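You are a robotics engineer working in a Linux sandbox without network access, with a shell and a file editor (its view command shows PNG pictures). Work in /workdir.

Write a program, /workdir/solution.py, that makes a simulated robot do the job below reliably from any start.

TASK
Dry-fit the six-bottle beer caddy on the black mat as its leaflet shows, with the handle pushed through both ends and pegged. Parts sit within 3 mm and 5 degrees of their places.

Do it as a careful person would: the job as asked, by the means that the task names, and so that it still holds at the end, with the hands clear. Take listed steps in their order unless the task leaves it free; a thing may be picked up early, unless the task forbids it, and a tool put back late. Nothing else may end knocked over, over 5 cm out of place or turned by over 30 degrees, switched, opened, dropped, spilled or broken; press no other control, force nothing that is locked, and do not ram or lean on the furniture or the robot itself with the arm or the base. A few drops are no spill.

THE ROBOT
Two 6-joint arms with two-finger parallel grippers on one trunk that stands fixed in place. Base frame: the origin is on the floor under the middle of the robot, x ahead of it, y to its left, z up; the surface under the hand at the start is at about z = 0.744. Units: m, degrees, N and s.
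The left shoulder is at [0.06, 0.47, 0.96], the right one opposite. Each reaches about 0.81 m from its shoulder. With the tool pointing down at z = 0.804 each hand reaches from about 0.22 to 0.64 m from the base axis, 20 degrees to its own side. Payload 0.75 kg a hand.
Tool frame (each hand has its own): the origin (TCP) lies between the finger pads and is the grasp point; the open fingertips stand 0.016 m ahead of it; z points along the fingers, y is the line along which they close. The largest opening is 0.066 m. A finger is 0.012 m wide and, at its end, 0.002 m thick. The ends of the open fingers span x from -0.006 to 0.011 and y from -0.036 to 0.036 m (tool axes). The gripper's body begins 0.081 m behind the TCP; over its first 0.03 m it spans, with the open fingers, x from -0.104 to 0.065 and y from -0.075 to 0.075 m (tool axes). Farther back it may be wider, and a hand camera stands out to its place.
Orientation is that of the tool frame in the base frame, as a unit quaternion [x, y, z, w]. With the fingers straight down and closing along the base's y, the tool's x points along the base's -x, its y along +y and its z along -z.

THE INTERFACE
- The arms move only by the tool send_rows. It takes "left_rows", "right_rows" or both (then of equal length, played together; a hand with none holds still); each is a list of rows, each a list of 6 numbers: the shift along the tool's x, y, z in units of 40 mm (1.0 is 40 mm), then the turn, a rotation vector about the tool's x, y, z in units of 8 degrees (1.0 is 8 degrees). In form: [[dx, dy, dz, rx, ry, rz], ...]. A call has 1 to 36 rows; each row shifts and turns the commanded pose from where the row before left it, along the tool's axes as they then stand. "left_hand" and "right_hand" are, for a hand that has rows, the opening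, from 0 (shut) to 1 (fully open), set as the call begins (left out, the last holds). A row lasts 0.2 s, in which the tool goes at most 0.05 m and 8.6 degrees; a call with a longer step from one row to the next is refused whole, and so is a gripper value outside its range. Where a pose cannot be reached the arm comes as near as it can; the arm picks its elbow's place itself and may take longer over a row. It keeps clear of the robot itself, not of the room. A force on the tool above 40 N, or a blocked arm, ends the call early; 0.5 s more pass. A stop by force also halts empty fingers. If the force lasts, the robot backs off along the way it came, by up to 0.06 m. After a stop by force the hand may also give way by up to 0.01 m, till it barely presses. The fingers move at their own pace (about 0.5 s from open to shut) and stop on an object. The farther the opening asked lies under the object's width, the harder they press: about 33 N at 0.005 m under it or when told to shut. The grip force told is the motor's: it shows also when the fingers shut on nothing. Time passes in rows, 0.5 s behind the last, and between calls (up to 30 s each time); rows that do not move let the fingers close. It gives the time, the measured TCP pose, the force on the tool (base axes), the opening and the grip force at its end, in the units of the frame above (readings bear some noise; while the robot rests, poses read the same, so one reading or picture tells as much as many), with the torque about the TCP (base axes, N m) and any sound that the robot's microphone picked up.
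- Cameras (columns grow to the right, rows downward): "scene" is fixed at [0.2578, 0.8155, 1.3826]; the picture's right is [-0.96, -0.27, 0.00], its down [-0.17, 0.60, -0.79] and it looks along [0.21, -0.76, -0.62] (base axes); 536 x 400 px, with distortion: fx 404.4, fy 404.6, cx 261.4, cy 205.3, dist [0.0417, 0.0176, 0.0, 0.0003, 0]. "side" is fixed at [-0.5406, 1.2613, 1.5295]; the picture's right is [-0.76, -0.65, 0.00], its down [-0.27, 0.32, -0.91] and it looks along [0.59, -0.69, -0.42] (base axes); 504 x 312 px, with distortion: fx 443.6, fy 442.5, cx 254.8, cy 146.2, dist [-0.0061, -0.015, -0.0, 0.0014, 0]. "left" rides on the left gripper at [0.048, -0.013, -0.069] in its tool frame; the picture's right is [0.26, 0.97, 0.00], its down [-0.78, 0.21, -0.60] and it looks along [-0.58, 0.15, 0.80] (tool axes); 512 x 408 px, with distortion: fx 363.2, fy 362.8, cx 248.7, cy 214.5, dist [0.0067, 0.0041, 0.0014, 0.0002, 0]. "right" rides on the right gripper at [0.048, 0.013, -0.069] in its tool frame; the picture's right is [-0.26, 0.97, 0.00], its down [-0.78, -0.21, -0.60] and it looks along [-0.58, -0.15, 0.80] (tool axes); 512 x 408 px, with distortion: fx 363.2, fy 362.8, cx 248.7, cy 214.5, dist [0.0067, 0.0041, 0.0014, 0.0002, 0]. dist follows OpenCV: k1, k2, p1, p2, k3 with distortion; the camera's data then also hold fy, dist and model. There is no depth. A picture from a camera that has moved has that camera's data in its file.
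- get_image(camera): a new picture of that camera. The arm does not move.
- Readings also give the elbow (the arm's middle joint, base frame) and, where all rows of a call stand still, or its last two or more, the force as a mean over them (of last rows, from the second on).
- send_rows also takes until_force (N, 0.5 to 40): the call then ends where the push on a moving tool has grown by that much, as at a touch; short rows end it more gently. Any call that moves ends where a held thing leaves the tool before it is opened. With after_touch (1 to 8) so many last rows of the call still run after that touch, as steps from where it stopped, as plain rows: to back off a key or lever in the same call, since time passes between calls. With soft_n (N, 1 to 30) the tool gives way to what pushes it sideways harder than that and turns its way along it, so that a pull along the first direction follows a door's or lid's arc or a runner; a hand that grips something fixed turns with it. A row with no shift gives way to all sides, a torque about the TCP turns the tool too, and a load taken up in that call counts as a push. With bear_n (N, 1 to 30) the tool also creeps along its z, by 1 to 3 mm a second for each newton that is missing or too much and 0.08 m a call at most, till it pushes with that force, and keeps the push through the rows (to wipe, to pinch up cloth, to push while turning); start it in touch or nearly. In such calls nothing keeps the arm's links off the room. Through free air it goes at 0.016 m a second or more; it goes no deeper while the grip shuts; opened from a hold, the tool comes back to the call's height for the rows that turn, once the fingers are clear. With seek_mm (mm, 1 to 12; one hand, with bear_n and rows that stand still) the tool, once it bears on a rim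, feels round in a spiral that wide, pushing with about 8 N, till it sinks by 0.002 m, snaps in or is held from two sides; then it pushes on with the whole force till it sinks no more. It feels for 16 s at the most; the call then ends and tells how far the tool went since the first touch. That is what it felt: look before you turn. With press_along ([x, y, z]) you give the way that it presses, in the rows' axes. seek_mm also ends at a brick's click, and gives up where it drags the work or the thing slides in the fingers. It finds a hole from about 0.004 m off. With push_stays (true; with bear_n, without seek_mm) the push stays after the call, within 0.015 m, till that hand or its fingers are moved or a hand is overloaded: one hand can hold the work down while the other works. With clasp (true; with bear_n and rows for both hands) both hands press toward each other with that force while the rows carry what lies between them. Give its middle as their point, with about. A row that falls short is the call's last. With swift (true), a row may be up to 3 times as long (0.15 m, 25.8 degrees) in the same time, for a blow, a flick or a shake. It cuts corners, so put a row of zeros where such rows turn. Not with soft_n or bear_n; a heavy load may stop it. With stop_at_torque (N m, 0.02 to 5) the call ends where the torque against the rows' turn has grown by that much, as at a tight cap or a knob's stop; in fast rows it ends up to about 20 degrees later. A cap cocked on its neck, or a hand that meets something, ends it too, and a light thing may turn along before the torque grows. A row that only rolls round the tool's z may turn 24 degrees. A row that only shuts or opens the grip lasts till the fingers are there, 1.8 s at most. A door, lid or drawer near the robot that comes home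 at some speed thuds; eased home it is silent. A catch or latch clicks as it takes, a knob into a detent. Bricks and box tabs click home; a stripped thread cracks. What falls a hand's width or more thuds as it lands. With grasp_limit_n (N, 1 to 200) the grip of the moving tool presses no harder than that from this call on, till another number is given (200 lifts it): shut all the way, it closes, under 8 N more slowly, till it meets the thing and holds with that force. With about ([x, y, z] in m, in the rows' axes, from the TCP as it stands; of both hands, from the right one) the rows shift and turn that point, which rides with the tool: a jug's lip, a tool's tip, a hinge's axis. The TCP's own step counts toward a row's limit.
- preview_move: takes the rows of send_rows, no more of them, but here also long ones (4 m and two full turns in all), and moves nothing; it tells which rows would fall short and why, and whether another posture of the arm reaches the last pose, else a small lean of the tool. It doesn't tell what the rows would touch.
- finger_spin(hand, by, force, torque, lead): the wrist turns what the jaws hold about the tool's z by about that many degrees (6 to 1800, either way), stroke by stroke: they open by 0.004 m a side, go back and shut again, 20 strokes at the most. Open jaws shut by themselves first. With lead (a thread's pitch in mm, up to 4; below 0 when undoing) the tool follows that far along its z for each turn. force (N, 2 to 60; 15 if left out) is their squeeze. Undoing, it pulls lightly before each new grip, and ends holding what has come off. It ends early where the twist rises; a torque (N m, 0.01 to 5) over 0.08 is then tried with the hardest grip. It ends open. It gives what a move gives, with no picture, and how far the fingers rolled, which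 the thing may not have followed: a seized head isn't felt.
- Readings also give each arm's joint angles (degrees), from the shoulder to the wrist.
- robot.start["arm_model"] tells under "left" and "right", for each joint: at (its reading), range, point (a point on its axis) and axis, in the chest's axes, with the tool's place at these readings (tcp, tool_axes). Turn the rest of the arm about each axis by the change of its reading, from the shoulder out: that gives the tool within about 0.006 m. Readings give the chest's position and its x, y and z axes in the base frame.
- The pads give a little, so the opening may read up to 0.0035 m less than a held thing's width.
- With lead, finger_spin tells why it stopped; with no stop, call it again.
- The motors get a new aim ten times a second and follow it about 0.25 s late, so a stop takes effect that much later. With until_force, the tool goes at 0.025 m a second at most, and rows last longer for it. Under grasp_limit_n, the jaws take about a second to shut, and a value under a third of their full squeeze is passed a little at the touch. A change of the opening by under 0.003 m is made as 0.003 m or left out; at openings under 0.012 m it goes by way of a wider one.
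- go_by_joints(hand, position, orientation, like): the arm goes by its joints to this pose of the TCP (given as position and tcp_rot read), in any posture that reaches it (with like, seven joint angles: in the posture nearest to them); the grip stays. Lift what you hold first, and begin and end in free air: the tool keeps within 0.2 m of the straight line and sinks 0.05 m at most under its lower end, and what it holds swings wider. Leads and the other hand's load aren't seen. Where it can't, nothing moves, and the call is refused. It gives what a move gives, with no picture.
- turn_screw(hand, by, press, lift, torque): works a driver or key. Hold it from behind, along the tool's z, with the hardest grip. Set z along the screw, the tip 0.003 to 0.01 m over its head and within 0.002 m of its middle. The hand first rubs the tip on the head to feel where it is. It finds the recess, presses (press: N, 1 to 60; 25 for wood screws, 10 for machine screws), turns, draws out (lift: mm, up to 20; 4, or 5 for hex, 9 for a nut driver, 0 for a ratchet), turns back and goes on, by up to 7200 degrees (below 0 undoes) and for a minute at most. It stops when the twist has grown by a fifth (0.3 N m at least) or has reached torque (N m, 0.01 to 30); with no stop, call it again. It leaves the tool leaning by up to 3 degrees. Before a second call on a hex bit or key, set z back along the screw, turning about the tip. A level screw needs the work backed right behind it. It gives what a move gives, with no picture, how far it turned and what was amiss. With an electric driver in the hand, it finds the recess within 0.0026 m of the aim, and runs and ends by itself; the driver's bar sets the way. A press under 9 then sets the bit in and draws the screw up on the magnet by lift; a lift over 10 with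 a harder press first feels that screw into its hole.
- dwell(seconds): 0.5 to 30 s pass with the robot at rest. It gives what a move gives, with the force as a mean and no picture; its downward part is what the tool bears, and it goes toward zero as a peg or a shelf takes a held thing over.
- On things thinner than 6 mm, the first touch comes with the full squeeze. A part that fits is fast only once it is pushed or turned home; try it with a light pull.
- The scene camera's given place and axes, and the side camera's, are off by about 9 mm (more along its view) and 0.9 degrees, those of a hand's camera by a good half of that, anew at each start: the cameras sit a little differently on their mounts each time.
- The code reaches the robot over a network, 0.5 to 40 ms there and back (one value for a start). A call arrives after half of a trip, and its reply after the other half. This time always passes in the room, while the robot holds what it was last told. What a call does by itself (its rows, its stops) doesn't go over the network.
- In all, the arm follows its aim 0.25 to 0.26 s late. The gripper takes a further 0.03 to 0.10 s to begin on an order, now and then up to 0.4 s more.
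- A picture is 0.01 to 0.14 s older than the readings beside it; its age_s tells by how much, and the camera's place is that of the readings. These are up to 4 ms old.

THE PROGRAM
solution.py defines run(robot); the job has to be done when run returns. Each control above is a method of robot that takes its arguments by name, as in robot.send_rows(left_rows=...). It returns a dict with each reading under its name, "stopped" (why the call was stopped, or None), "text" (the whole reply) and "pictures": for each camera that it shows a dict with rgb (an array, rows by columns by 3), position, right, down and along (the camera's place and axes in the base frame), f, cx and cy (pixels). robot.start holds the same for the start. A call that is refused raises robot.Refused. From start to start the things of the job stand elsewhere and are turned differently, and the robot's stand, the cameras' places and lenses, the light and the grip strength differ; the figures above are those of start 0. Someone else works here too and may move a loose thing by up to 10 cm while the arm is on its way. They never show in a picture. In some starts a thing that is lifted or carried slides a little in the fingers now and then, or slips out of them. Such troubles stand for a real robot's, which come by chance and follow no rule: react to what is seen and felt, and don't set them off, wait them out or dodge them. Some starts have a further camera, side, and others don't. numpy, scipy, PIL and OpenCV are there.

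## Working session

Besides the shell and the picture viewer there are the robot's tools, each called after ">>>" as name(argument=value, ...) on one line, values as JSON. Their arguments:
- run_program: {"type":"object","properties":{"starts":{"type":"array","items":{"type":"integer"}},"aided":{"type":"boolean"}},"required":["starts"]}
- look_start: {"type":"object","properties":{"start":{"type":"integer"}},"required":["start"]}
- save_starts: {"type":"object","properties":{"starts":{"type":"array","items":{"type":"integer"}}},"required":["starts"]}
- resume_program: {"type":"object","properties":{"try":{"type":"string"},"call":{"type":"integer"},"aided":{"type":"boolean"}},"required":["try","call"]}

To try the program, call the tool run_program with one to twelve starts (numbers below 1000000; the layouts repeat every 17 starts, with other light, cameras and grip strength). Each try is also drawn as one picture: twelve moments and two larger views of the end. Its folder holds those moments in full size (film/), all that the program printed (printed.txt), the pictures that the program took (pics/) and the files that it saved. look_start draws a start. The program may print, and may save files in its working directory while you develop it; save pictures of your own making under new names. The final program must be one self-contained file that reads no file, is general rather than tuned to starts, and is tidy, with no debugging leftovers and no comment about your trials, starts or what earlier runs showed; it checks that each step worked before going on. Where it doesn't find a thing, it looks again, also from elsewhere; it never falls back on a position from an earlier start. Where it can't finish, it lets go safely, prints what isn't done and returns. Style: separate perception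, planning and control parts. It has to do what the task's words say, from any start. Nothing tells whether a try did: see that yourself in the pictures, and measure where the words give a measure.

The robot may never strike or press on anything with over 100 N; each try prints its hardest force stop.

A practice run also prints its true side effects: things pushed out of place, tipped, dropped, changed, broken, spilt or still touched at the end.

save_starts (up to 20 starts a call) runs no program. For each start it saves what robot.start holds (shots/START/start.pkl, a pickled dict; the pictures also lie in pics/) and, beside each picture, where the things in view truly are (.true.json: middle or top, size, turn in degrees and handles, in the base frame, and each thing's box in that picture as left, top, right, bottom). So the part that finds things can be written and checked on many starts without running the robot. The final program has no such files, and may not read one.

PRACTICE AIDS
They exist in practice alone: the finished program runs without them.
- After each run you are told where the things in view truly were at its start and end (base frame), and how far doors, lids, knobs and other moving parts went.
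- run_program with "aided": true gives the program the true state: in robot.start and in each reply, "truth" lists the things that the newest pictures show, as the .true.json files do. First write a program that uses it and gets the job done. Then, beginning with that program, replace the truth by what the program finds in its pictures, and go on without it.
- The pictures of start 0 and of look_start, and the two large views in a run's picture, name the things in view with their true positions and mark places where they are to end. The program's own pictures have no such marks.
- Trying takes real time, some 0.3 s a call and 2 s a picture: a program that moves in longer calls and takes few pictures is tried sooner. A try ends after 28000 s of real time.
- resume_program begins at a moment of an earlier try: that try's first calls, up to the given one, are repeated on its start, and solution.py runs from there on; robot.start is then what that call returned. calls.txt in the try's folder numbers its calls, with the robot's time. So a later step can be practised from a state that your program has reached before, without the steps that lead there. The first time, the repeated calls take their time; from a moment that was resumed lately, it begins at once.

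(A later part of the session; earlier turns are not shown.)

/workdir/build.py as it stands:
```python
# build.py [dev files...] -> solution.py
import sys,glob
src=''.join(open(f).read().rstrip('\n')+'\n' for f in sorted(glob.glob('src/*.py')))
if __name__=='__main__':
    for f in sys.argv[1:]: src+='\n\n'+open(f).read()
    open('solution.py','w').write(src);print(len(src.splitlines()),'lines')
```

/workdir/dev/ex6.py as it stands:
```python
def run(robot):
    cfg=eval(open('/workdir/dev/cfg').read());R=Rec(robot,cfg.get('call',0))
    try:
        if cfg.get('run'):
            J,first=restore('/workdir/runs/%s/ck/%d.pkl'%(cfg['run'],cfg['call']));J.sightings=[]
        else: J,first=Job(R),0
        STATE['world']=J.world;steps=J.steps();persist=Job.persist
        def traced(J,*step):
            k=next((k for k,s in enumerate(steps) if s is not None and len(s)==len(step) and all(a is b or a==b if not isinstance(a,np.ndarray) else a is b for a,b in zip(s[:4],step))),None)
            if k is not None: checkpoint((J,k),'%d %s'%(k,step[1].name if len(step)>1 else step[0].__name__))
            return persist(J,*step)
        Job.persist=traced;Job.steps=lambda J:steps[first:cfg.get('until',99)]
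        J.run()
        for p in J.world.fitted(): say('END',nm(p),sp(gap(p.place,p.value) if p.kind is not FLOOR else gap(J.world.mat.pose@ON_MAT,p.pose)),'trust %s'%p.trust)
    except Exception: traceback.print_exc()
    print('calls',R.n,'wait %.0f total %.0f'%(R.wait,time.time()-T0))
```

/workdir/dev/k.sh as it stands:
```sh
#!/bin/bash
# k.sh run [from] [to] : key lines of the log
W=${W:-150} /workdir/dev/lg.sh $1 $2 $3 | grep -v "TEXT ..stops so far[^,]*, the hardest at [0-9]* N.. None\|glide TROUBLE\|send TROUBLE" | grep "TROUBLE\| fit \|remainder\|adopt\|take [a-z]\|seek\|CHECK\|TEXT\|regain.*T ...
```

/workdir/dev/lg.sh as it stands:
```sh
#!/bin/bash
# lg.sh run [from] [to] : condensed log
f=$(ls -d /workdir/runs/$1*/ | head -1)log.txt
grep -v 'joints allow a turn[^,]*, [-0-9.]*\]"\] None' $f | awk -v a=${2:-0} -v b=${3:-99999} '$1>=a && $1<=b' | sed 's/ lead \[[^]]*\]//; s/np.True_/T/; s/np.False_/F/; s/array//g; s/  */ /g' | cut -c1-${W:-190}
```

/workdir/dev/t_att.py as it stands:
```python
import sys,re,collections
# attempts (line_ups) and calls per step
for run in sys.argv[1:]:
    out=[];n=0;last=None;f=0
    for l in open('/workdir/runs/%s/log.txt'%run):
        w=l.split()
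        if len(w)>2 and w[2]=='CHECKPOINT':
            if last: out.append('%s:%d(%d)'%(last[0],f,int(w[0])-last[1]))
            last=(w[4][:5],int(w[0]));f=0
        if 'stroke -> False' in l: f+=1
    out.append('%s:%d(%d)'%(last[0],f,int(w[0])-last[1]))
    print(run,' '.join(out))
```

```bash
cd /workdir && echo "dict()" > dev/cfg && python3 build.py dev/trace.py dev/ex6.py && wc -l solution.py src/*.py && ls runs | tail -8 && df -h . | tail -1
```

```text
3589 lines
  3589 solution.py
   124 src/a_math.py
   236 src/b_shape.py
   118 src/bb_robot.py
   133 src/bc_kit.py
   194 src/c_view.py
   334 src/d_belief.py
   306 src/e_track.py
   204 src/f_find.py
   143 src/g_space.py
   284 src/h_fit.py
   314 src/i_grip.py
   133 src/j_look.py
   176 src/k_drive.py
   166 src/l_crew.py
   382 src/m_work.py
   190 src/n_job.py
  7026 total
042_start128
042_start136
042_start157
042_start161
043_start136
044_start136
045_start136
046_start136
/dev/vda        252G   16G   66G  20% /
```

>>> run_program(starts=[159,171,172,174,175,178])

```text
start 159: the program ran to its end; ended at 1471 s after 824 calls; force stops 0; side effects: none; picture: runs/047_start159/film.png
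truly, at the start (base frame, m): caddy floor middle [0.552, -0.002, 0.751], turned -90.0 degrees; end panel middle [0.505, -0.332, 0.874], turned 0.0 degrees; pale slat middle [0.419, 0.395, 0.763], turned 0.0 degrees; red slat middle [0.419, 0.226, 0.763], turned 0.0 degrees; pale slat middle [0.4, 0.437, 0.753], turned 172.0 degrees; top rail middle [0.35, -0.002, 0.757], turned -90.0 degrees; short divider middle [0.505, -0.207, 0.781], turned 0.0 degrees; handle peg middle [0.627, 0.246, 0.766], turned 103.0 degrees; end panel middle [0.505, -0.396, 0.874], turned 0.0 degrees; pale slat middle [0.419, 0.353, 0.763], turned 0.0 degrees; red slat middle [0.419, 0.185, 0.763], turned 0.0 degrees; pale slat middle [0.419, 0.269, 0.763], turned 0.0 degrees; top rail middle [0.412, -0.002, 0.757], turned -90.0 degrees; short divider middle [0.505, -0.267, 0.781], turned 0.0 degrees; handle peg middle [0.567, 0.216, 0.772], turned -151.0 degrees; long divider middle [0.335, -0.293, 0.786], turned -90.0 degrees
truly, at the end (base frame, m): caddy floor middle [0.552, -0.002, 0.751], turned -94.0 degrees; end panel middle [0.545, -0.114, 0.872], turned -4.0 degrees; pale slat middle [0.476, 0.003, 0.837], turned 86.0 degrees; red slat middle [0.476, 0.003, 0.811], turned 86.0 degrees; pale slat middle [0.476, 0.003, 0.785], turned -94.0 degrees; top rail middle [0.467, 0.003, 0.855], turned -94.0 degrees; short divider middle [0.549, -0.038, 0.795], turned -4.0 degrees; handle peg middle [0.56, 0.125, 0.984], turned 31.0 degrees; end panel middle [0.559, 0.109, 0.872], turned 176.0 degrees; pale slat middle [0.627, -0.006, 0.837], turned 86.0 degrees; red slat middle [0.627, -0.007, 0.811], turned 87.0 degrees; pale slat middle [0.628, -0.007, 0.785], turned 86.0 degrees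; top rail middle [0.636, -0.008, 0.855], turned -94.0 degrees; short divider middle [0.554, 0.034, 0.795], turned 177.0 degrees; handle peg middle [0.544, -0.129, 0.984], turned -57.0 degrees; long divider middle [0.552, -0.002, 0.792], turned -94.0 degrees
Trouble: the end panel does not go in
Trouble: the handle is not where it was
The caddy is assembled.
calls 824 wait 728 total 1064

start 171: the program ran to its end; ended at 1175 s after 543 calls; force stops 1, the hardest at 40 N; side effects: none; picture: runs/047_start171/film.png
truly, at the start (base frame, m): caddy floor middle [0.552, -0.002, 0.751], turned -90.0 degrees; end panel middle [0.505, -0.332, 0.874], turned 0.0 degrees; pale slat middle [0.419, 0.395, 0.763], turned 0.0 degrees; red slat middle [0.419, 0.226, 0.763], turned 0.0 degrees; pale slat middle [0.419, 0.311, 0.763], turned 0.0 degrees; top rail middle [0.354, -0.009, 0.757], turned -90.0 degrees; short divider middle [0.505, -0.207, 0.781], turned 0.0 degrees; handle peg middle [0.552, 0.271, 0.77], turned 124.0 degrees; end panel middle [0.505, -0.396, 0.874], turned 0.0 degrees; pale slat middle [0.419, 0.353, 0.763], turned 0.0 degrees; red slat middle [0.419, 0.185, 0.763], turned 0.0 degrees; pale slat middle [0.647, 0.291, 0.753], turned -90.0 degrees; top rail middle [0.412, -0.002, 0.757], turned -90.0 degrees; short divider middle [0.505, -0.267, 0.781], turned 0.0 degrees; handle peg middle [0.576, 0.362, 0.77], turned -61.0 degrees; long divider middle [0.335, -0.293, 0.786], turned -90.0 degrees
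truly, at the end (base frame, m): caddy floor middle [0.551, -0.016, 0.751], turned -97.0 degrees; end panel middle [0.537, -0.127, 0.872], turned -8.0 degrees; pale slat middle [0.419, 0.395, 0.763], turned 0.0 degrees; red slat middle [0.419, 0.226, 0.763], turned 0.0 degrees; pale slat middle [0.626, -0.025, 0.811], turned 83.0 degrees; top rail middle [0.354, -0.009, 0.757], turned -90.0 degrees; short divider middle [0.547, -0.052, 0.795], turned -8.0 degrees; handle peg middle [0.552, 0.271, 0.77], turned 124.0 degrees; end panel middle [0.565, 0.095, 0.872], turned 173.0 degrees; pale slat middle [0.419, 0.353, 0.763], turned 0.0 degrees; red slat middle [0.419, 0.185, 0.763], turned 0.0 degrees; pale slat middle [0.627, -0.025, 0.785], turned -97.0 degrees; top rail middle [0.412, -0.002, 0.757], turned -90.0 degrees; short divider middle [0.556, 0.02, 0.795], turned -7.0 degrees; handle peg middle [0.576, 0.362, 0.77], turned -61.0 degrees; long divider middle [0.552, -0.015, 0.792], turned -97.0 degrees
Trouble: the end panel is not where it was
Trouble: the end panel is not where it was
Trouble: the right arm was stopped: stopped in row 8 (right hand): the force on the tool passed its limit at 40 N (the readings are from after the stop); the commanded pose is now the measured one
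Trouble: the pale slat does not sit in its place
Trouble: no way was found to bring the pale slat into its place
Trouble: no way was found to bring the pale slat into its place
Trouble: no way was found to bring the pale slat into its place
Trouble: no way was found to bring the pale slat into its place
Trouble: no way was found to bring the pale slat into its place
Trouble: no way was found to bring the pale slat into its place
Trouble: no way was found to bring the pale slat into its place
Trouble: no way was found to bring the pale slat into its place
Trouble: no way was found to bring the pale slat into its place
Trouble: no way was found to bring the pale slat into its place
Trouble: no way was found to bring the pale slat into its place
Trouble: no way was found to bring the pale slat into its place
Trouble: no way was found to bring the pale slat into its place
Trouble: no way was found to bring the pale slat into its place
Giving up: too many tries have failed
Not done: one red slat is not fitted; one red slat is not fitted; one pale slat is not fitted; one pale slat is not fitted; one pale slat is not fitted; one top rail is not fitted; one top rail is not fitted; one handle is not fitted; one peg is not fitted; one peg is not fitted
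calls 543 wait 457 total 827

start 172: the program ran to its end; ended at 1470 s after 781 calls; force stops 0; side effects: none; picture: runs/047_start172/film.png
truly, at the start (base frame, m): caddy floor middle [0.552, -0.002, 0.751], turned -90.0 degrees; end panel middle [0.505, -0.332, 0.874], turned 0.0 degrees; pale slat middle [0.419, 0.395, 0.763], turned 0.0 degrees; red slat middle [0.419, 0.226, 0.763], turned 0.0 degrees; pale slat middle [0.419, 0.311, 0.763], turned 0.0 degrees; top rail middle [0.35, -0.002, 0.757], turned -90.0 degrees; short divider middle [0.505, -0.207, 0.781], turned 0.0 degrees; handle peg middle [0.466, 0.426, 0.766], turned 120.0 degrees; end panel middle [0.505, -0.396, 0.874], turned 0.0 degrees; pale slat middle [0.419, 0.353, 0.763], turned 0.0 degrees; red slat middle [0.419, 0.185, 0.763], turned 0.0 degrees; pale slat middle [0.419, 0.269, 0.763], turned 0.0 degrees; top rail middle [0.413, -0.002, 0.757], turned -88.0 degrees; short divider middle [0.505, -0.267, 0.781], turned 0.0 degrees; handle peg middle [0.676, 0.163, 0.766], turned -28.0 degrees; long divider middle [0.335, -0.293, 0.786], turned -90.0 degrees
truly, at the end (base frame, m): caddy floor middle [0.55, -0.002, 0.751], turned -93.0 degrees; end panel middle [0.543, -0.114, 0.872], turned -3.0 degrees; pale slat middle [0.474, 0.004, 0.837], turned -93.0 degrees; red slat middle [0.474, 0.004, 0.811], turned 87.0 degrees; pale slat middle [0.474, 0.004, 0.785], turned 87.0 degrees; top rail middle [0.465, 0.004, 0.855], turned -93.0 degrees; short divider middle [0.547, -0.037, 0.795], turned -4.0 degrees; handle peg middle [0.542, -0.127, 0.984], turned -85.0 degrees; end panel middle [0.556, 0.11, 0.872], turned 177.0 degrees; pale slat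 middle [0.625, -0.006, 0.837], turned 87.0 degrees; red slat middle [0.625, -0.006, 0.811], turned 87.0 degrees; pale slat middle [0.625, -0.006, 0.785], turned 87.0 degrees; top rail middle [0.634, -0.007, 0.855], turned -93.0 degrees; short divider middle [0.552, 0.035, 0.795], turned 176.0 degrees; handle peg middle [0.556, 0.126, 0.984], turned -40.0 degrees; long divider middle [0.55, -0.001, 0.792], turned 86.0 degrees
The caddy is assembled.
calls 781 wait 701 total 1078

start 174: the program ran to its end; ended at 1337 s after 756 calls; force stops 0; side effects: none; picture: runs/047_start174/film.png
truly, at the start (base frame, m): caddy floor middle [0.552, -0.002, 0.751], turned -90.0 degrees; end panel middle [0.505, -0.332, 0.874], turned 0.0 degrees; pale slat middle [0.419, 0.395, 0.763], turned 0.0 degrees; red slat middle [0.419, 0.226, 0.763], turned 0.0 degrees; pale slat middle [0.419, 0.311, 0.763], turned 0.0 degrees; top rail middle [0.35, -0.002, 0.757], turned -90.0 degrees; short divider middle [0.505, -0.207, 0.781], turned 0.0 degrees; handle peg middle [0.567, 0.271, 0.772], turned -176.0 degrees; end panel middle [0.505, -0.396, 0.874], turned 0.0 degrees; pale slat middle [0.419, 0.353, 0.763], turned 0.0 degrees; red slat middle [0.419, 0.185, 0.763], turned 0.0 degrees; pale slat middle [0.419, 0.269, 0.763], turned 0.0 degrees; top rail middle [0.412, -0.002, 0.757], turned -90.0 degrees; short divider middle [0.505, -0.267, 0.781], turned 0.0 degrees; handle peg middle [0.59, 0.177, 0.77], turned 119.0 degrees; long divider middle [0.335, -0.293, 0.786], turned -90.0 degrees
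truly, at the end (base frame, m): caddy floor middle [0.551, -0.003, 0.751], turned -94.0 degrees; end panel middle [0.543, -0.115, 0.872], turned -4.0 degrees; pale slat middle [0.475, 0.003, 0.837], turned -94.0 degrees; red slat middle [0.475, 0.003, 0.811], turned 86.0 degrees; pale slat middle [0.475, 0.002, 0.785], turned 86.0 degrees; top rail middle [0.467, 0.003, 0.856], turned -94.0 degrees; short divider middle [0.549, -0.038, 0.795], turned -4.0 degrees; handle peg middle [0.543, -0.128, 0.984], turned -168.0 degrees; end panel middle [0.558, 0.109, 0.872], turned 176.0 degrees; pale slat middle [0.627, -0.007, 0.837], turned 86.0 degrees; red slat middle [0.627, -0.007, 0.811], turned 86.0 degrees; pale slat middle [0.626, -0.008, 0.785], turned 86.0 degrees; top rail middle [0.635, -0.008, 0.856], turned -94.0 degrees; short divider middle [0.554, 0.033, 0.795], turned 177.0 degrees; handle peg middle [0.558, 0.124, 0.985], turned 123.0 degrees; long divider middle [0.551, -0.002, 0.792], turned 86.0 degrees
Trouble: the pale slat has shifted too far in the fingers
The caddy is assembled.
calls 756 wait 659 total 974

start 175: the program ran to its end; ended at 1358 s after 745 calls; force stops 0; side effects: none; picture: runs/047_start175/film.png
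truly, at the start (base frame, m): caddy floor middle [0.551, 0.001, 0.751], turned -87.0 degrees; end panel middle [0.505, -0.332, 0.874], turned 0.0 degrees; pale slat middle [0.643, 0.366, 0.753], turned -91.0 degrees; red slat middle [0.419, 0.227, 0.763], turned 0.0 degrees; pale slat middle [0.419, 0.311, 0.763], turned 0.0 degrees; top rail middle [0.35, -0.002, 0.757], turned -90.0 degrees; short divider middle [0.505, -0.207, 0.781], turned 0.0 degrees; handle peg middle [0.569, 0.306, 0.77], turned -54.0 degrees; end panel middle [0.505, -0.395, 0.874], turned 0.0 degrees; pale slat middle [0.419, 0.353, 0.763], turned 0.0 degrees; red slat middle [0.419, 0.185, 0.763], turned 0.0 degrees; pale slat middle [0.419, 0.269, 0.763], turned 0.0 degrees; top rail middle [0.412, -0.002, 0.757], turned -90.0 degrees; short divider middle [0.505, -0.267, 0.781], turned 0.0 degrees; handle peg middle [0.545, 0.386, 0.77], turned -36.0 degrees; long divider middle [0.335, -0.292, 0.786], turned -90.0 degrees
truly, at the end (base frame, m): caddy floor middle [0.552, -0.002, 0.751], turned -94.0 degrees; end panel middle [0.544, -0.114, 0.872], turned -4.0 degrees; pale slat middle [0.476, 0.004, 0.837], turned -94.0 degrees; red slat middle [0.476, 0.004, 0.811], turned 86.0 degrees; pale slat middle [0.476, 0.004, 0.785], turned 86.0 degrees; top rail middle [0.468, 0.004, 0.855], turned -94.0 degrees; short divider middle [0.55, -0.037, 0.795], turned -4.0 degrees; handle peg middle [0.56, 0.124, 0.984], turned -29.0 degrees; end panel middle [0.56, 0.11, 0.872], turned 176.0 degrees; pale slat middle [0.628, -0.006, 0.837], turned -94.0 degrees; red slat middle [0.628, -0.007, 0.811], turned 86.0 degrees; pale slat middle [0.628, -0.006, 0.785], turned 86.0 degrees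; top rail middle [0.636, -0.007, 0.855], turned -94.0 degrees; short divider middle [0.555, 0.034, 0.795], turned 177.0 degrees; handle peg middle [0.543, -0.13, 0.984], turned -95.0 degrees; long divider middle [0.553, -0.001, 0.792], turned 86.0 degrees
Trouble: the end panel does not go in
The caddy is assembled.
calls 745 wait 666 total 998

start 178: the program ran to its end; ended at 1368 s after 801 calls; force stops 0; side effects: none; picture: runs/047_start178/film.png
truly, at the start (base frame, m): caddy floor middle [0.552, -0.002, 0.751], turned -90.0 degrees; end panel middle [0.505, -0.332, 0.874], turned 0.0 degrees; pale slat middle [0.419, 0.395, 0.763], turned 0.0 degrees; red slat middle [0.419, 0.227, 0.763], turned 0.0 degrees; pale slat middle [0.419, 0.311, 0.763], turned 0.0 degrees; top rail middle [0.35, -0.002, 0.757], turned -90.0 degrees; short divider middle [0.505, -0.207, 0.781], turned 0.0 degrees; handle peg middle [0.465, 0.165, 0.765], turned -91.0 degrees; end panel middle [0.505, -0.395, 0.874], turned 0.0 degrees; pale slat middle [0.419, 0.353, 0.763], turned 0.0 degrees; red slat middle [0.419, 0.185, 0.763], turned 0.0 degrees; pale slat middle [0.419, 0.269, 0.763], turned 0.0 degrees; top rail middle [0.41, -0.004, 0.757], turned -91.0 degrees; short divider middle [0.505, -0.267, 0.781], turned 0.0 degrees; handle peg middle [0.594, 0.373, 0.77], turned 114.0 degrees; long divider middle [0.335, -0.292, 0.786], turned -90.0 degrees
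truly, at the end (base frame, m): caddy floor middle [0.551, -0.002, 0.751], turned -94.0 degrees; end panel middle [0.542, -0.114, 0.872], turned -4.0 degrees; pale slat middle [0.475, 0.004, 0.837], turned 86.0 degrees; red slat middle [0.626, -0.007, 0.811], turned 86.0 degrees; pale slat middle [0.475, 0.003, 0.785], turned 86.0 degrees; top rail middle [0.467, 0.004, 0.855], turned -94.0 degrees; short divider middle [0.548, -0.037, 0.795], turned -4.0 degrees; handle peg middle [0.541, -0.129, 0.984], turned 125.0 degrees; end panel middle [0.559, 0.109, 0.872], turned 176.0 degrees; pale slat middle [0.626, -0.007, 0.837], turned 86.0 degrees; red slat middle [0.475, 0.004, 0.811], turned -94.0 degrees; pale slat middle [0.626, -0.008, 0.785], turned 86.0 degrees; top rail middle [0.635, -0.008, 0.855], turned -94.0 degrees; short divider middle [0.553, 0.034, 0.795], turned -4.0 degrees; handle peg middle [0.559, 0.125, 0.984], turned -1.0 degrees; long divider middle [0.55, -0.002, 0.792], turned 86.0 degrees
The caddy is assembled.
calls 801 wait 693 total 976
```

```bash
cd /workdir && python3 dev/t_att.py 047_start159 047_start171 047_start172 047_start174 047_start175 047_start178; W=170 dev/k.sh 047_start171 | head -220
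```

```text
047_start159 surve:0(15) set_f:0(32) end:1(44) end:4(87) long:0(29) short:0(40) short:0(52) pale:1(53) pale:0(36) red:0(35) red:0(28) pale:0(36) pale:0(18) top:0(38) top:0(31) handl:0(115) peg:0(54) peg:0(31) centr:0(50)
047_start171 surve:0(10) set_f:0(70) end:2(51) end:0(52) long:0(29) short:2(76) short:1(57) pale:3(141) pale:0(57)
047_start172 surve:0(18) set_f:0(70) end:0(41) end:1(47) long:0(61) short:2(52) short:0(48) pale:0(29) pale:1(44) red:0(32) red:0(26) pale:0(34) pale:0(25) top:0(39) top:0(37) handl:0(93) peg:0(49) peg:0(31) centr:0(5)
047_start174 surve:0(16) set_f:0(81) end:0(27) end:3(70) long:0(36) short:0(39) short:0(39) pale:0(31) pale:0(26) red:0(28) red:0(25) pale:0(42) pale:0(35) top:0(42) top:1(49) handl:0(90) peg:0(42) peg:0(32) centr:0(6)
047_start175 surve:0(20) set_f:0(31) end:0(22) end:5(86) long:0(24) short:0(38) short:0(45) pale:0(37) pale:0(27) red:0(39) red:1(34) pale:0(29) pale:0(25) top:0(42) top:0(34) handl:0(101) peg:0(44) peg:0(39) centr:0(28)
047_start178 surve:0(18) set_f:0(69) end:3(63) end:2(65) long:0(23) short:3(50) short:0(47) pale:0(39) pale:0(26) red:0(31) red:0(32) pale:1(46) pale:0(24) top:0(38) top:1(53) handl:0(99) peg:0(39) peg:0(33) centr:0(6)
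0 CHECKPOINT 0 survey 0
3 regain -> ('handle0', True)
5 seek pale_slat0
10 regain -> ('pale_slat2', True)
10 regain -> ('pale_slat1', True)
10 seek -> (False, '[648. 291. 755.] x[-0. -1. 0.] z[ 0.02 -0. -1. ]')
10 seek peg0
10 seek -> (False, '[578. 364. 771.] x[-0.15 0.99 0.01] z[-0. -0.01 1. ]')
10 seek peg1
10 seek -> (False, '[552. 272. 771.] x[ 0.28 -0.96 -0. ] z[-0.01 -0.01 1. ]')
10 CHECKPOINT 1 set_floor 10
11 take floor0 right c[125. 0. -3.] tilt 23 head 0 q[ 39. 53. 64. -20. 46. 50.] cost 199.2
29 take floor0 left c[-125. 0. -3.] tilt 38 head -2 q[ 43. 50. 78. -49. 32. 79.] cost 160.2
32 regain -> ('pale_slat0', True)
44 take floor0 right c[125. 0. -3.] tilt 37 head -5 q[ 44. 49. 78. -50. 37. 86.] cost 161.1
63 take floor0 left c[-125. 0. -3.] tilt 38 head -4 q[ 42. 51. 76. -47. 30. 74.] cost 160.6
80 CHECKPOINT 2 end panel 80
85 take end_panel0 right c[ 0. 0. 160.] tilt 75 head 0 q[ 29. 15. 136. -143. 50. -18.] cost 0.0
95 fit end_panel0 f0.0 right c[ 1. 0. 160.] tilt 75 head -4 q[ 52. 38. 91. -100. 55. -52.] cost 0.9
109 rem 5.6 a 5.1 off [ 4.8 -0.2 5.6 -0.4 -0.9 0. ]
116 rem 5.9 a 2.7 off [ 1.3 2.5 5.8 0.1 -0.1 0.4]
125 rem -1.5 a 1.0 off [ 0.5 -0.8 -1.5 -0.3 -0. 0.3]
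128 rem 1.8 a 0.6 off [ 0.3 -0.4 1.8 -0.2 -0. 0.3]
131 fit -> (([ 0.2, -0. , -0.1, 0.1, -0.1, 0.1]), 'floor', ([ 0.5, -1.4, 1. , 0.1, 0. , -3.6]))
131 adopt -> ('end_panel0', T, ([ 0.2, -0. , -0.1, 0.1, -0.1, 0.1]))
131 CHECKPOINT 3 end panel 131
131 take end_panel1 right c[ 0. -0. 190.] tilt 15 head 0 q[10. 11. 96. -3. 59. 12.] cost 0.2
142 take end_panel1 left c[ 0. 0. 130.] tilt 75 head -104 q[49. 35. 78. 89. 53. 71.] cost 0.9
145 approach TROUBLE the end panel is not where it was
145 take TROUBLE the end panel is not where it was
148 take end_panel1 left c[ 16. -0. 130.] tilt 82 head -98 q[ 45. 33. 83. 100. 54. 65.] cost 1.1
150 approach TROUBLE the end panel is not where it was
150 take TROUBLE the end panel is not where it was
153 take end_panel1 left c[ 0. 0. 130.] tilt 67 head -93 q[ 48. 23. 103. 96. 41. 62.] cost 0.9
157 regain -> ('end_panel1', True)
161 fit end_panel1 f0.0 left c[ -0. -0. 130.] tilt 67 head -4 q[ 49. 39. 91. -100. 42. -55.] cost 0.9
177 rem 0.9 a 1.4 off [ 0.8 1. 0.8 0.3 -0.1 -0.2]
180 rem 1.6 a 0.8 off [ 0.3 0.8 1.6 -0.1 -0.1 -0.1]
183 fit -> (([-0.1, 0.2, -0.1, -0.1, 0. , 0. ]), 'floor', ([ 0.7, -1.9, 0.6, 0.1, -0. , -3.7]))
183 adopt -> ('end_panel1', T, ([-0.1, 0.2, -0.1, -0.1, 0. , 0. ]))
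183 CHECKPOINT 4 long divider 183
183 take long_divider0 right c[23. 0. 66.] tilt 30 head 90 q[ 19. 12. 132. 52. 37. -114.] cost 0.0
190 fit long_divider0 f1.9 right c[24. -0. 66.] tilt 35 head 57 q[ 44. 56. 52. 12. 38. -55.] cost 3.5
205 rem 1.7 a 1.2 off [-0.4 1.6 1.2 -0.1 -0.1 -0.1]
212 fit -> (([-0.7, 0.2, 0.2, -2.1, 0.1, 0.1]), 'floor', ([ 0.8, -1.7, 0.4, 0.1, -0. , -3.6]))
212 adopt -> ('long_divider0', T, ([-0.7, 0.2, 0.2, -2.1, 0.1, 0.1]))
212 CHECKPOINT 5 short divider 212
216 take short_divider0 right c[-40. 0. 61.] tilt 60 head -0 q[ 49. 32. 121. -113. 45. 151.] cost 0.0
223 fit short_divider0 f0.0 right c[-40. -0. 61.] tilt 60 head -4 q[ 58. 52. 72. -76. 52. 112.] cost 1.2
231 rem -2.7 a 0.9 off [-0.1 -0.9 -2.7 -0.2 0.3 -0.3]
239 regain -> ('long_divider0', True)
242 regain -> ('long_divider0', True)
246 rem 6.9 a 0.7 off [ 0.7 0.4 6.9 0.3 -0.4 -0.1]
255 regain -> ('long_divider0', True)
259 rem 9.2 a 3.2 off [ 1.3 3.1 9.2 0.4 -1.4 0.4]
261 regain -> ('long_divider0', True)
263 regain -> ('long_divider0', True)
269 regain -> ('long_divider0', True)
272 regain -> ('long_divider0', True)
279 rem 1.7 a 1.3 off [ 1.2 -0.8 1.7 -0.1 -0.8 -0.5]
285 rem 1.5 a 1.5 off [ 1.2 -1. 1.5 0.1 -0.2 -0.4]
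288 fit -> (([ 0.7, -0.7, 0.4, 0.3, -0.1, -0.5]), 'floor', ([-0. , -1. , 0.3, 0.1, -0. , -3.8]))
288 adopt -> ('short_divider0', T, ([ 0.7, -0.7, 0.4, 0.3, -0.1, -0.5]))
288 CHECKPOINT 6 short divider 288
288 take short_divider1 right c[40. 0. 61.] tilt 22 head -0 q[ 26. 33. 93. -17. 35. 39.] cost 0.0
297 take short_divider1 left c[-57. 0. 61.] tilt 33 head -65 q[ 55. 15. 84. 8. 49. -18.] cost 1.1
302 regain -> ('short_divider1', True)
306 fit short_divider1 f0.0 left c[-57. -0. 60.] tilt 75 head -4 q[ 61. 53. 83. -104. 56. 136.] cost 1.1
319 rem 4.7 a 0.8 off [-0.1 -0.8 4.7 -0.4 -0.2 -0.1]
329 rem 2.1 a 1.8 off [ 1.1 -1.5 2.1 -0.5 -0.2 0. ]
336 rem 2.1 a 0.7 off [ 0.6 0.4 2.1 -0. -0.1 0. ]
342 rem 2.5 a 0.3 off [-0.2 0.3 2.5 0.1 0.3 0.1]
345 fit -> (([-0.2, -0.2, 0.6, 0.1, 0.1, 0.1]), 'floor', ([ 0.6, -1.5, 0.5, 0.2, 0. , -3.6]))
345 adopt -> ('short_divider1', T, ([-0.2, -0.2, 0.6, 0.1, 0.1, 0.1]))
345 CHECKPOINT 7 pale slat 345
345 take pale_slat0 left c[-118. 0. -13.] tilt 15 head -84 q[ 1. 62. 42. 15. 74. -93.] cost 2.2
354 take pale_slat0 right c[118. 0. 13.] tilt 52 head 63 q[ 49. -12. 92. 14. 50. -1.] cost 16.3
365 fit pale_slat0 f6.9 right c[120. 0. 12.] tilt 58 head 86 q[16. 59. 48. 63. 65. 85.] cost 14.7
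376 rem 10.4 a 3.4 off [-1.7 -2.3 7.3 0.3 1.6 0.3]
387 rem 10.2 a 3.7 off [-1.9 -2. 8.8 0.2 0.7 0.6]
396 rem 10.2 a 4.1 off [-2.7 -2.4 7.5 0.3 1.4 0.3]
403 rem 4.1 a 1.1 off [ 0.9 -0. 3.6 0.6 -0.3 0.4]
406 TEXT ['stopped in row 8 (right hand): the force on the tool passed its limit at 40 N (the readings are from after the stop); the commanded pose is now the measur
407 fit TROUBLE the right arm was stopped: stopped in row 8 (right hand): the force on the tool passed its limit at 40 N (the readings are from after the stop); the 
410 adopt -> ('pale_slat0', False, ([-0.7, 1.8, 71.7, 0.6, -1.2, 0.4]))
410 seek pale_slat0
420 regain -> ('end_panel1', True)
420 regain -> ('end_panel0', True)
436 best TROUBLE there is no place to look from
436 best TROUBLE there is no place to look from
436 inspect TROUBLE the pale slat cannot be looked at
449 seek -> (True, '[629. -12. 857.] x[-0.09 -1. 0.02] z[-0.01 0.02 1. ]')
449 adopt -> ('pale_slat0', False, ([-13.3, 0.5, 71.7, 0.6, -1.2, 2.2]))
449 take pale_slat1 left c[ 0. -0. 0.] tilt 7 head 5 q[ 26. 25. 116. -7. 32. -148.] cost 0.5
458 take pale_slat1 right c[-118. 0. 13.] tilt 35 head 96 q[ 52. 19. 65. 25. 71. -36.] cost 14.9
466 fit pale_slat1 f6.9 right c[-117. -0. 13.] tilt 81 head 83 q[ 13. 59. 63. 93. 68. -120.] cost 14.4
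476 rem 0.3 a 0.9 off [ 0.4 0.5 -1. 0.3 -0.7 -0.2]
479 fit -> (([-1.4, -0.7, 0.9, -0.7, 0.3, 0.1]), 'floor', ([13.3, -1. , 0.5, 0.2, 0. , -7.5]))
483 regain -> ('pale_slat1', True)
486 adopt -> ('pale_slat1', T, ([-0.3, -0.2, 0.8, 0.3, -0.7, -0.2]))
486 CHECKPOINT 8 pale slat 486
486 seek pale_slat0
496 best TROUBLE there is no place to look from
496 best TROUBLE there is no place to look from
496 inspect TROUBLE the pale slat cannot be looked at
499 best TROUBLE there is no place to look from
499 best TROUBLE there is no place to look from
499 inspect TROUBLE the pale slat cannot be looked at
503 seek -> (False, '[627. -26. 812.] x[-0.12 -0.99 -0. ] z[ 0.01 -0. 1. ]')
503 plan TROUBLE no way was found to bring the pale slat into its place
504 regain -> ('end_panel0', True)
504 regain -> ('long_divider0', True)
507 plan TROUBLE no way was found to bring the pale slat into its place
508 plan TROUBLE no way was found to bring the pale slat into its place
509 plan TROUBLE no way was found to bring the pale slat into its place
510 regain -> ('end_panel0', True)
510 plan TROUBLE no way was found to bring the pale slat into its place
511 regain -> ('long_divider0', True)
511 regain -> ('end_panel1', True)
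511 plan TROUBLE no way was found to bring the pale slat into its place
512 regain -> ('pale_slat0', True)
515 plan TROUBLE no way was found to bring the pale slat into its place
516 regain -> ('end_panel1', True)
518 plan TROUBLE no way was found to bring the pale slat into its place
521 regain -> ('long_divider0', True)
521 plan TROUBLE no way was found to bring the pale slat into its place
523 plan TROUBLE no way was found to bring the pale slat into its place
524 regain -> ('end_panel1', True)
524 regain -> ('end_panel0', True)
524 regain -> ('floor0', True)
529 plan TROUBLE no way was found to bring the pale slat into its place
532 plan TROUBLE no way was found to bring the pale slat into its place
533 regain -> ('red_slat0', True)
533 regain -> ('end_panel1', True)
533 regain -> ('floor0', True)
535 plan TROUBLE no way was found to bring the pale slat into its place
541 plan TROUBLE no way was found to bring the pale slat into its place
543 END floor0 [13.1 -1.1 1.4 0.2 0.4 -7.5] trust [3. 3.]
543 END end_panel0 [-0.5 -0. 0.5 -0. -0.2 -0.2] trust [3. 3.]
543 END end_panel1 [-0.2 0.7 0.4 0.2 -0.2 0.1] trust [3. 3.]
543 END long_divider0 [-0.3 -0.9 0.5 -0.5 -0. -0. ] trust [3. 2.59]
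543 END short_divider0 [ 0.6 -0.4 0.4 -0.8 -0.1 -0.5] trust [3. 3.]
543 END short_divider1 [ 0.1 0.2 0.5 -0.6 -0.1 0.1] trust [3. 3.]
543 END pale_slat1 [-0.6 -0.3 0.7 -0.5 -0.3 -0. ] trust [3. 3.]
```

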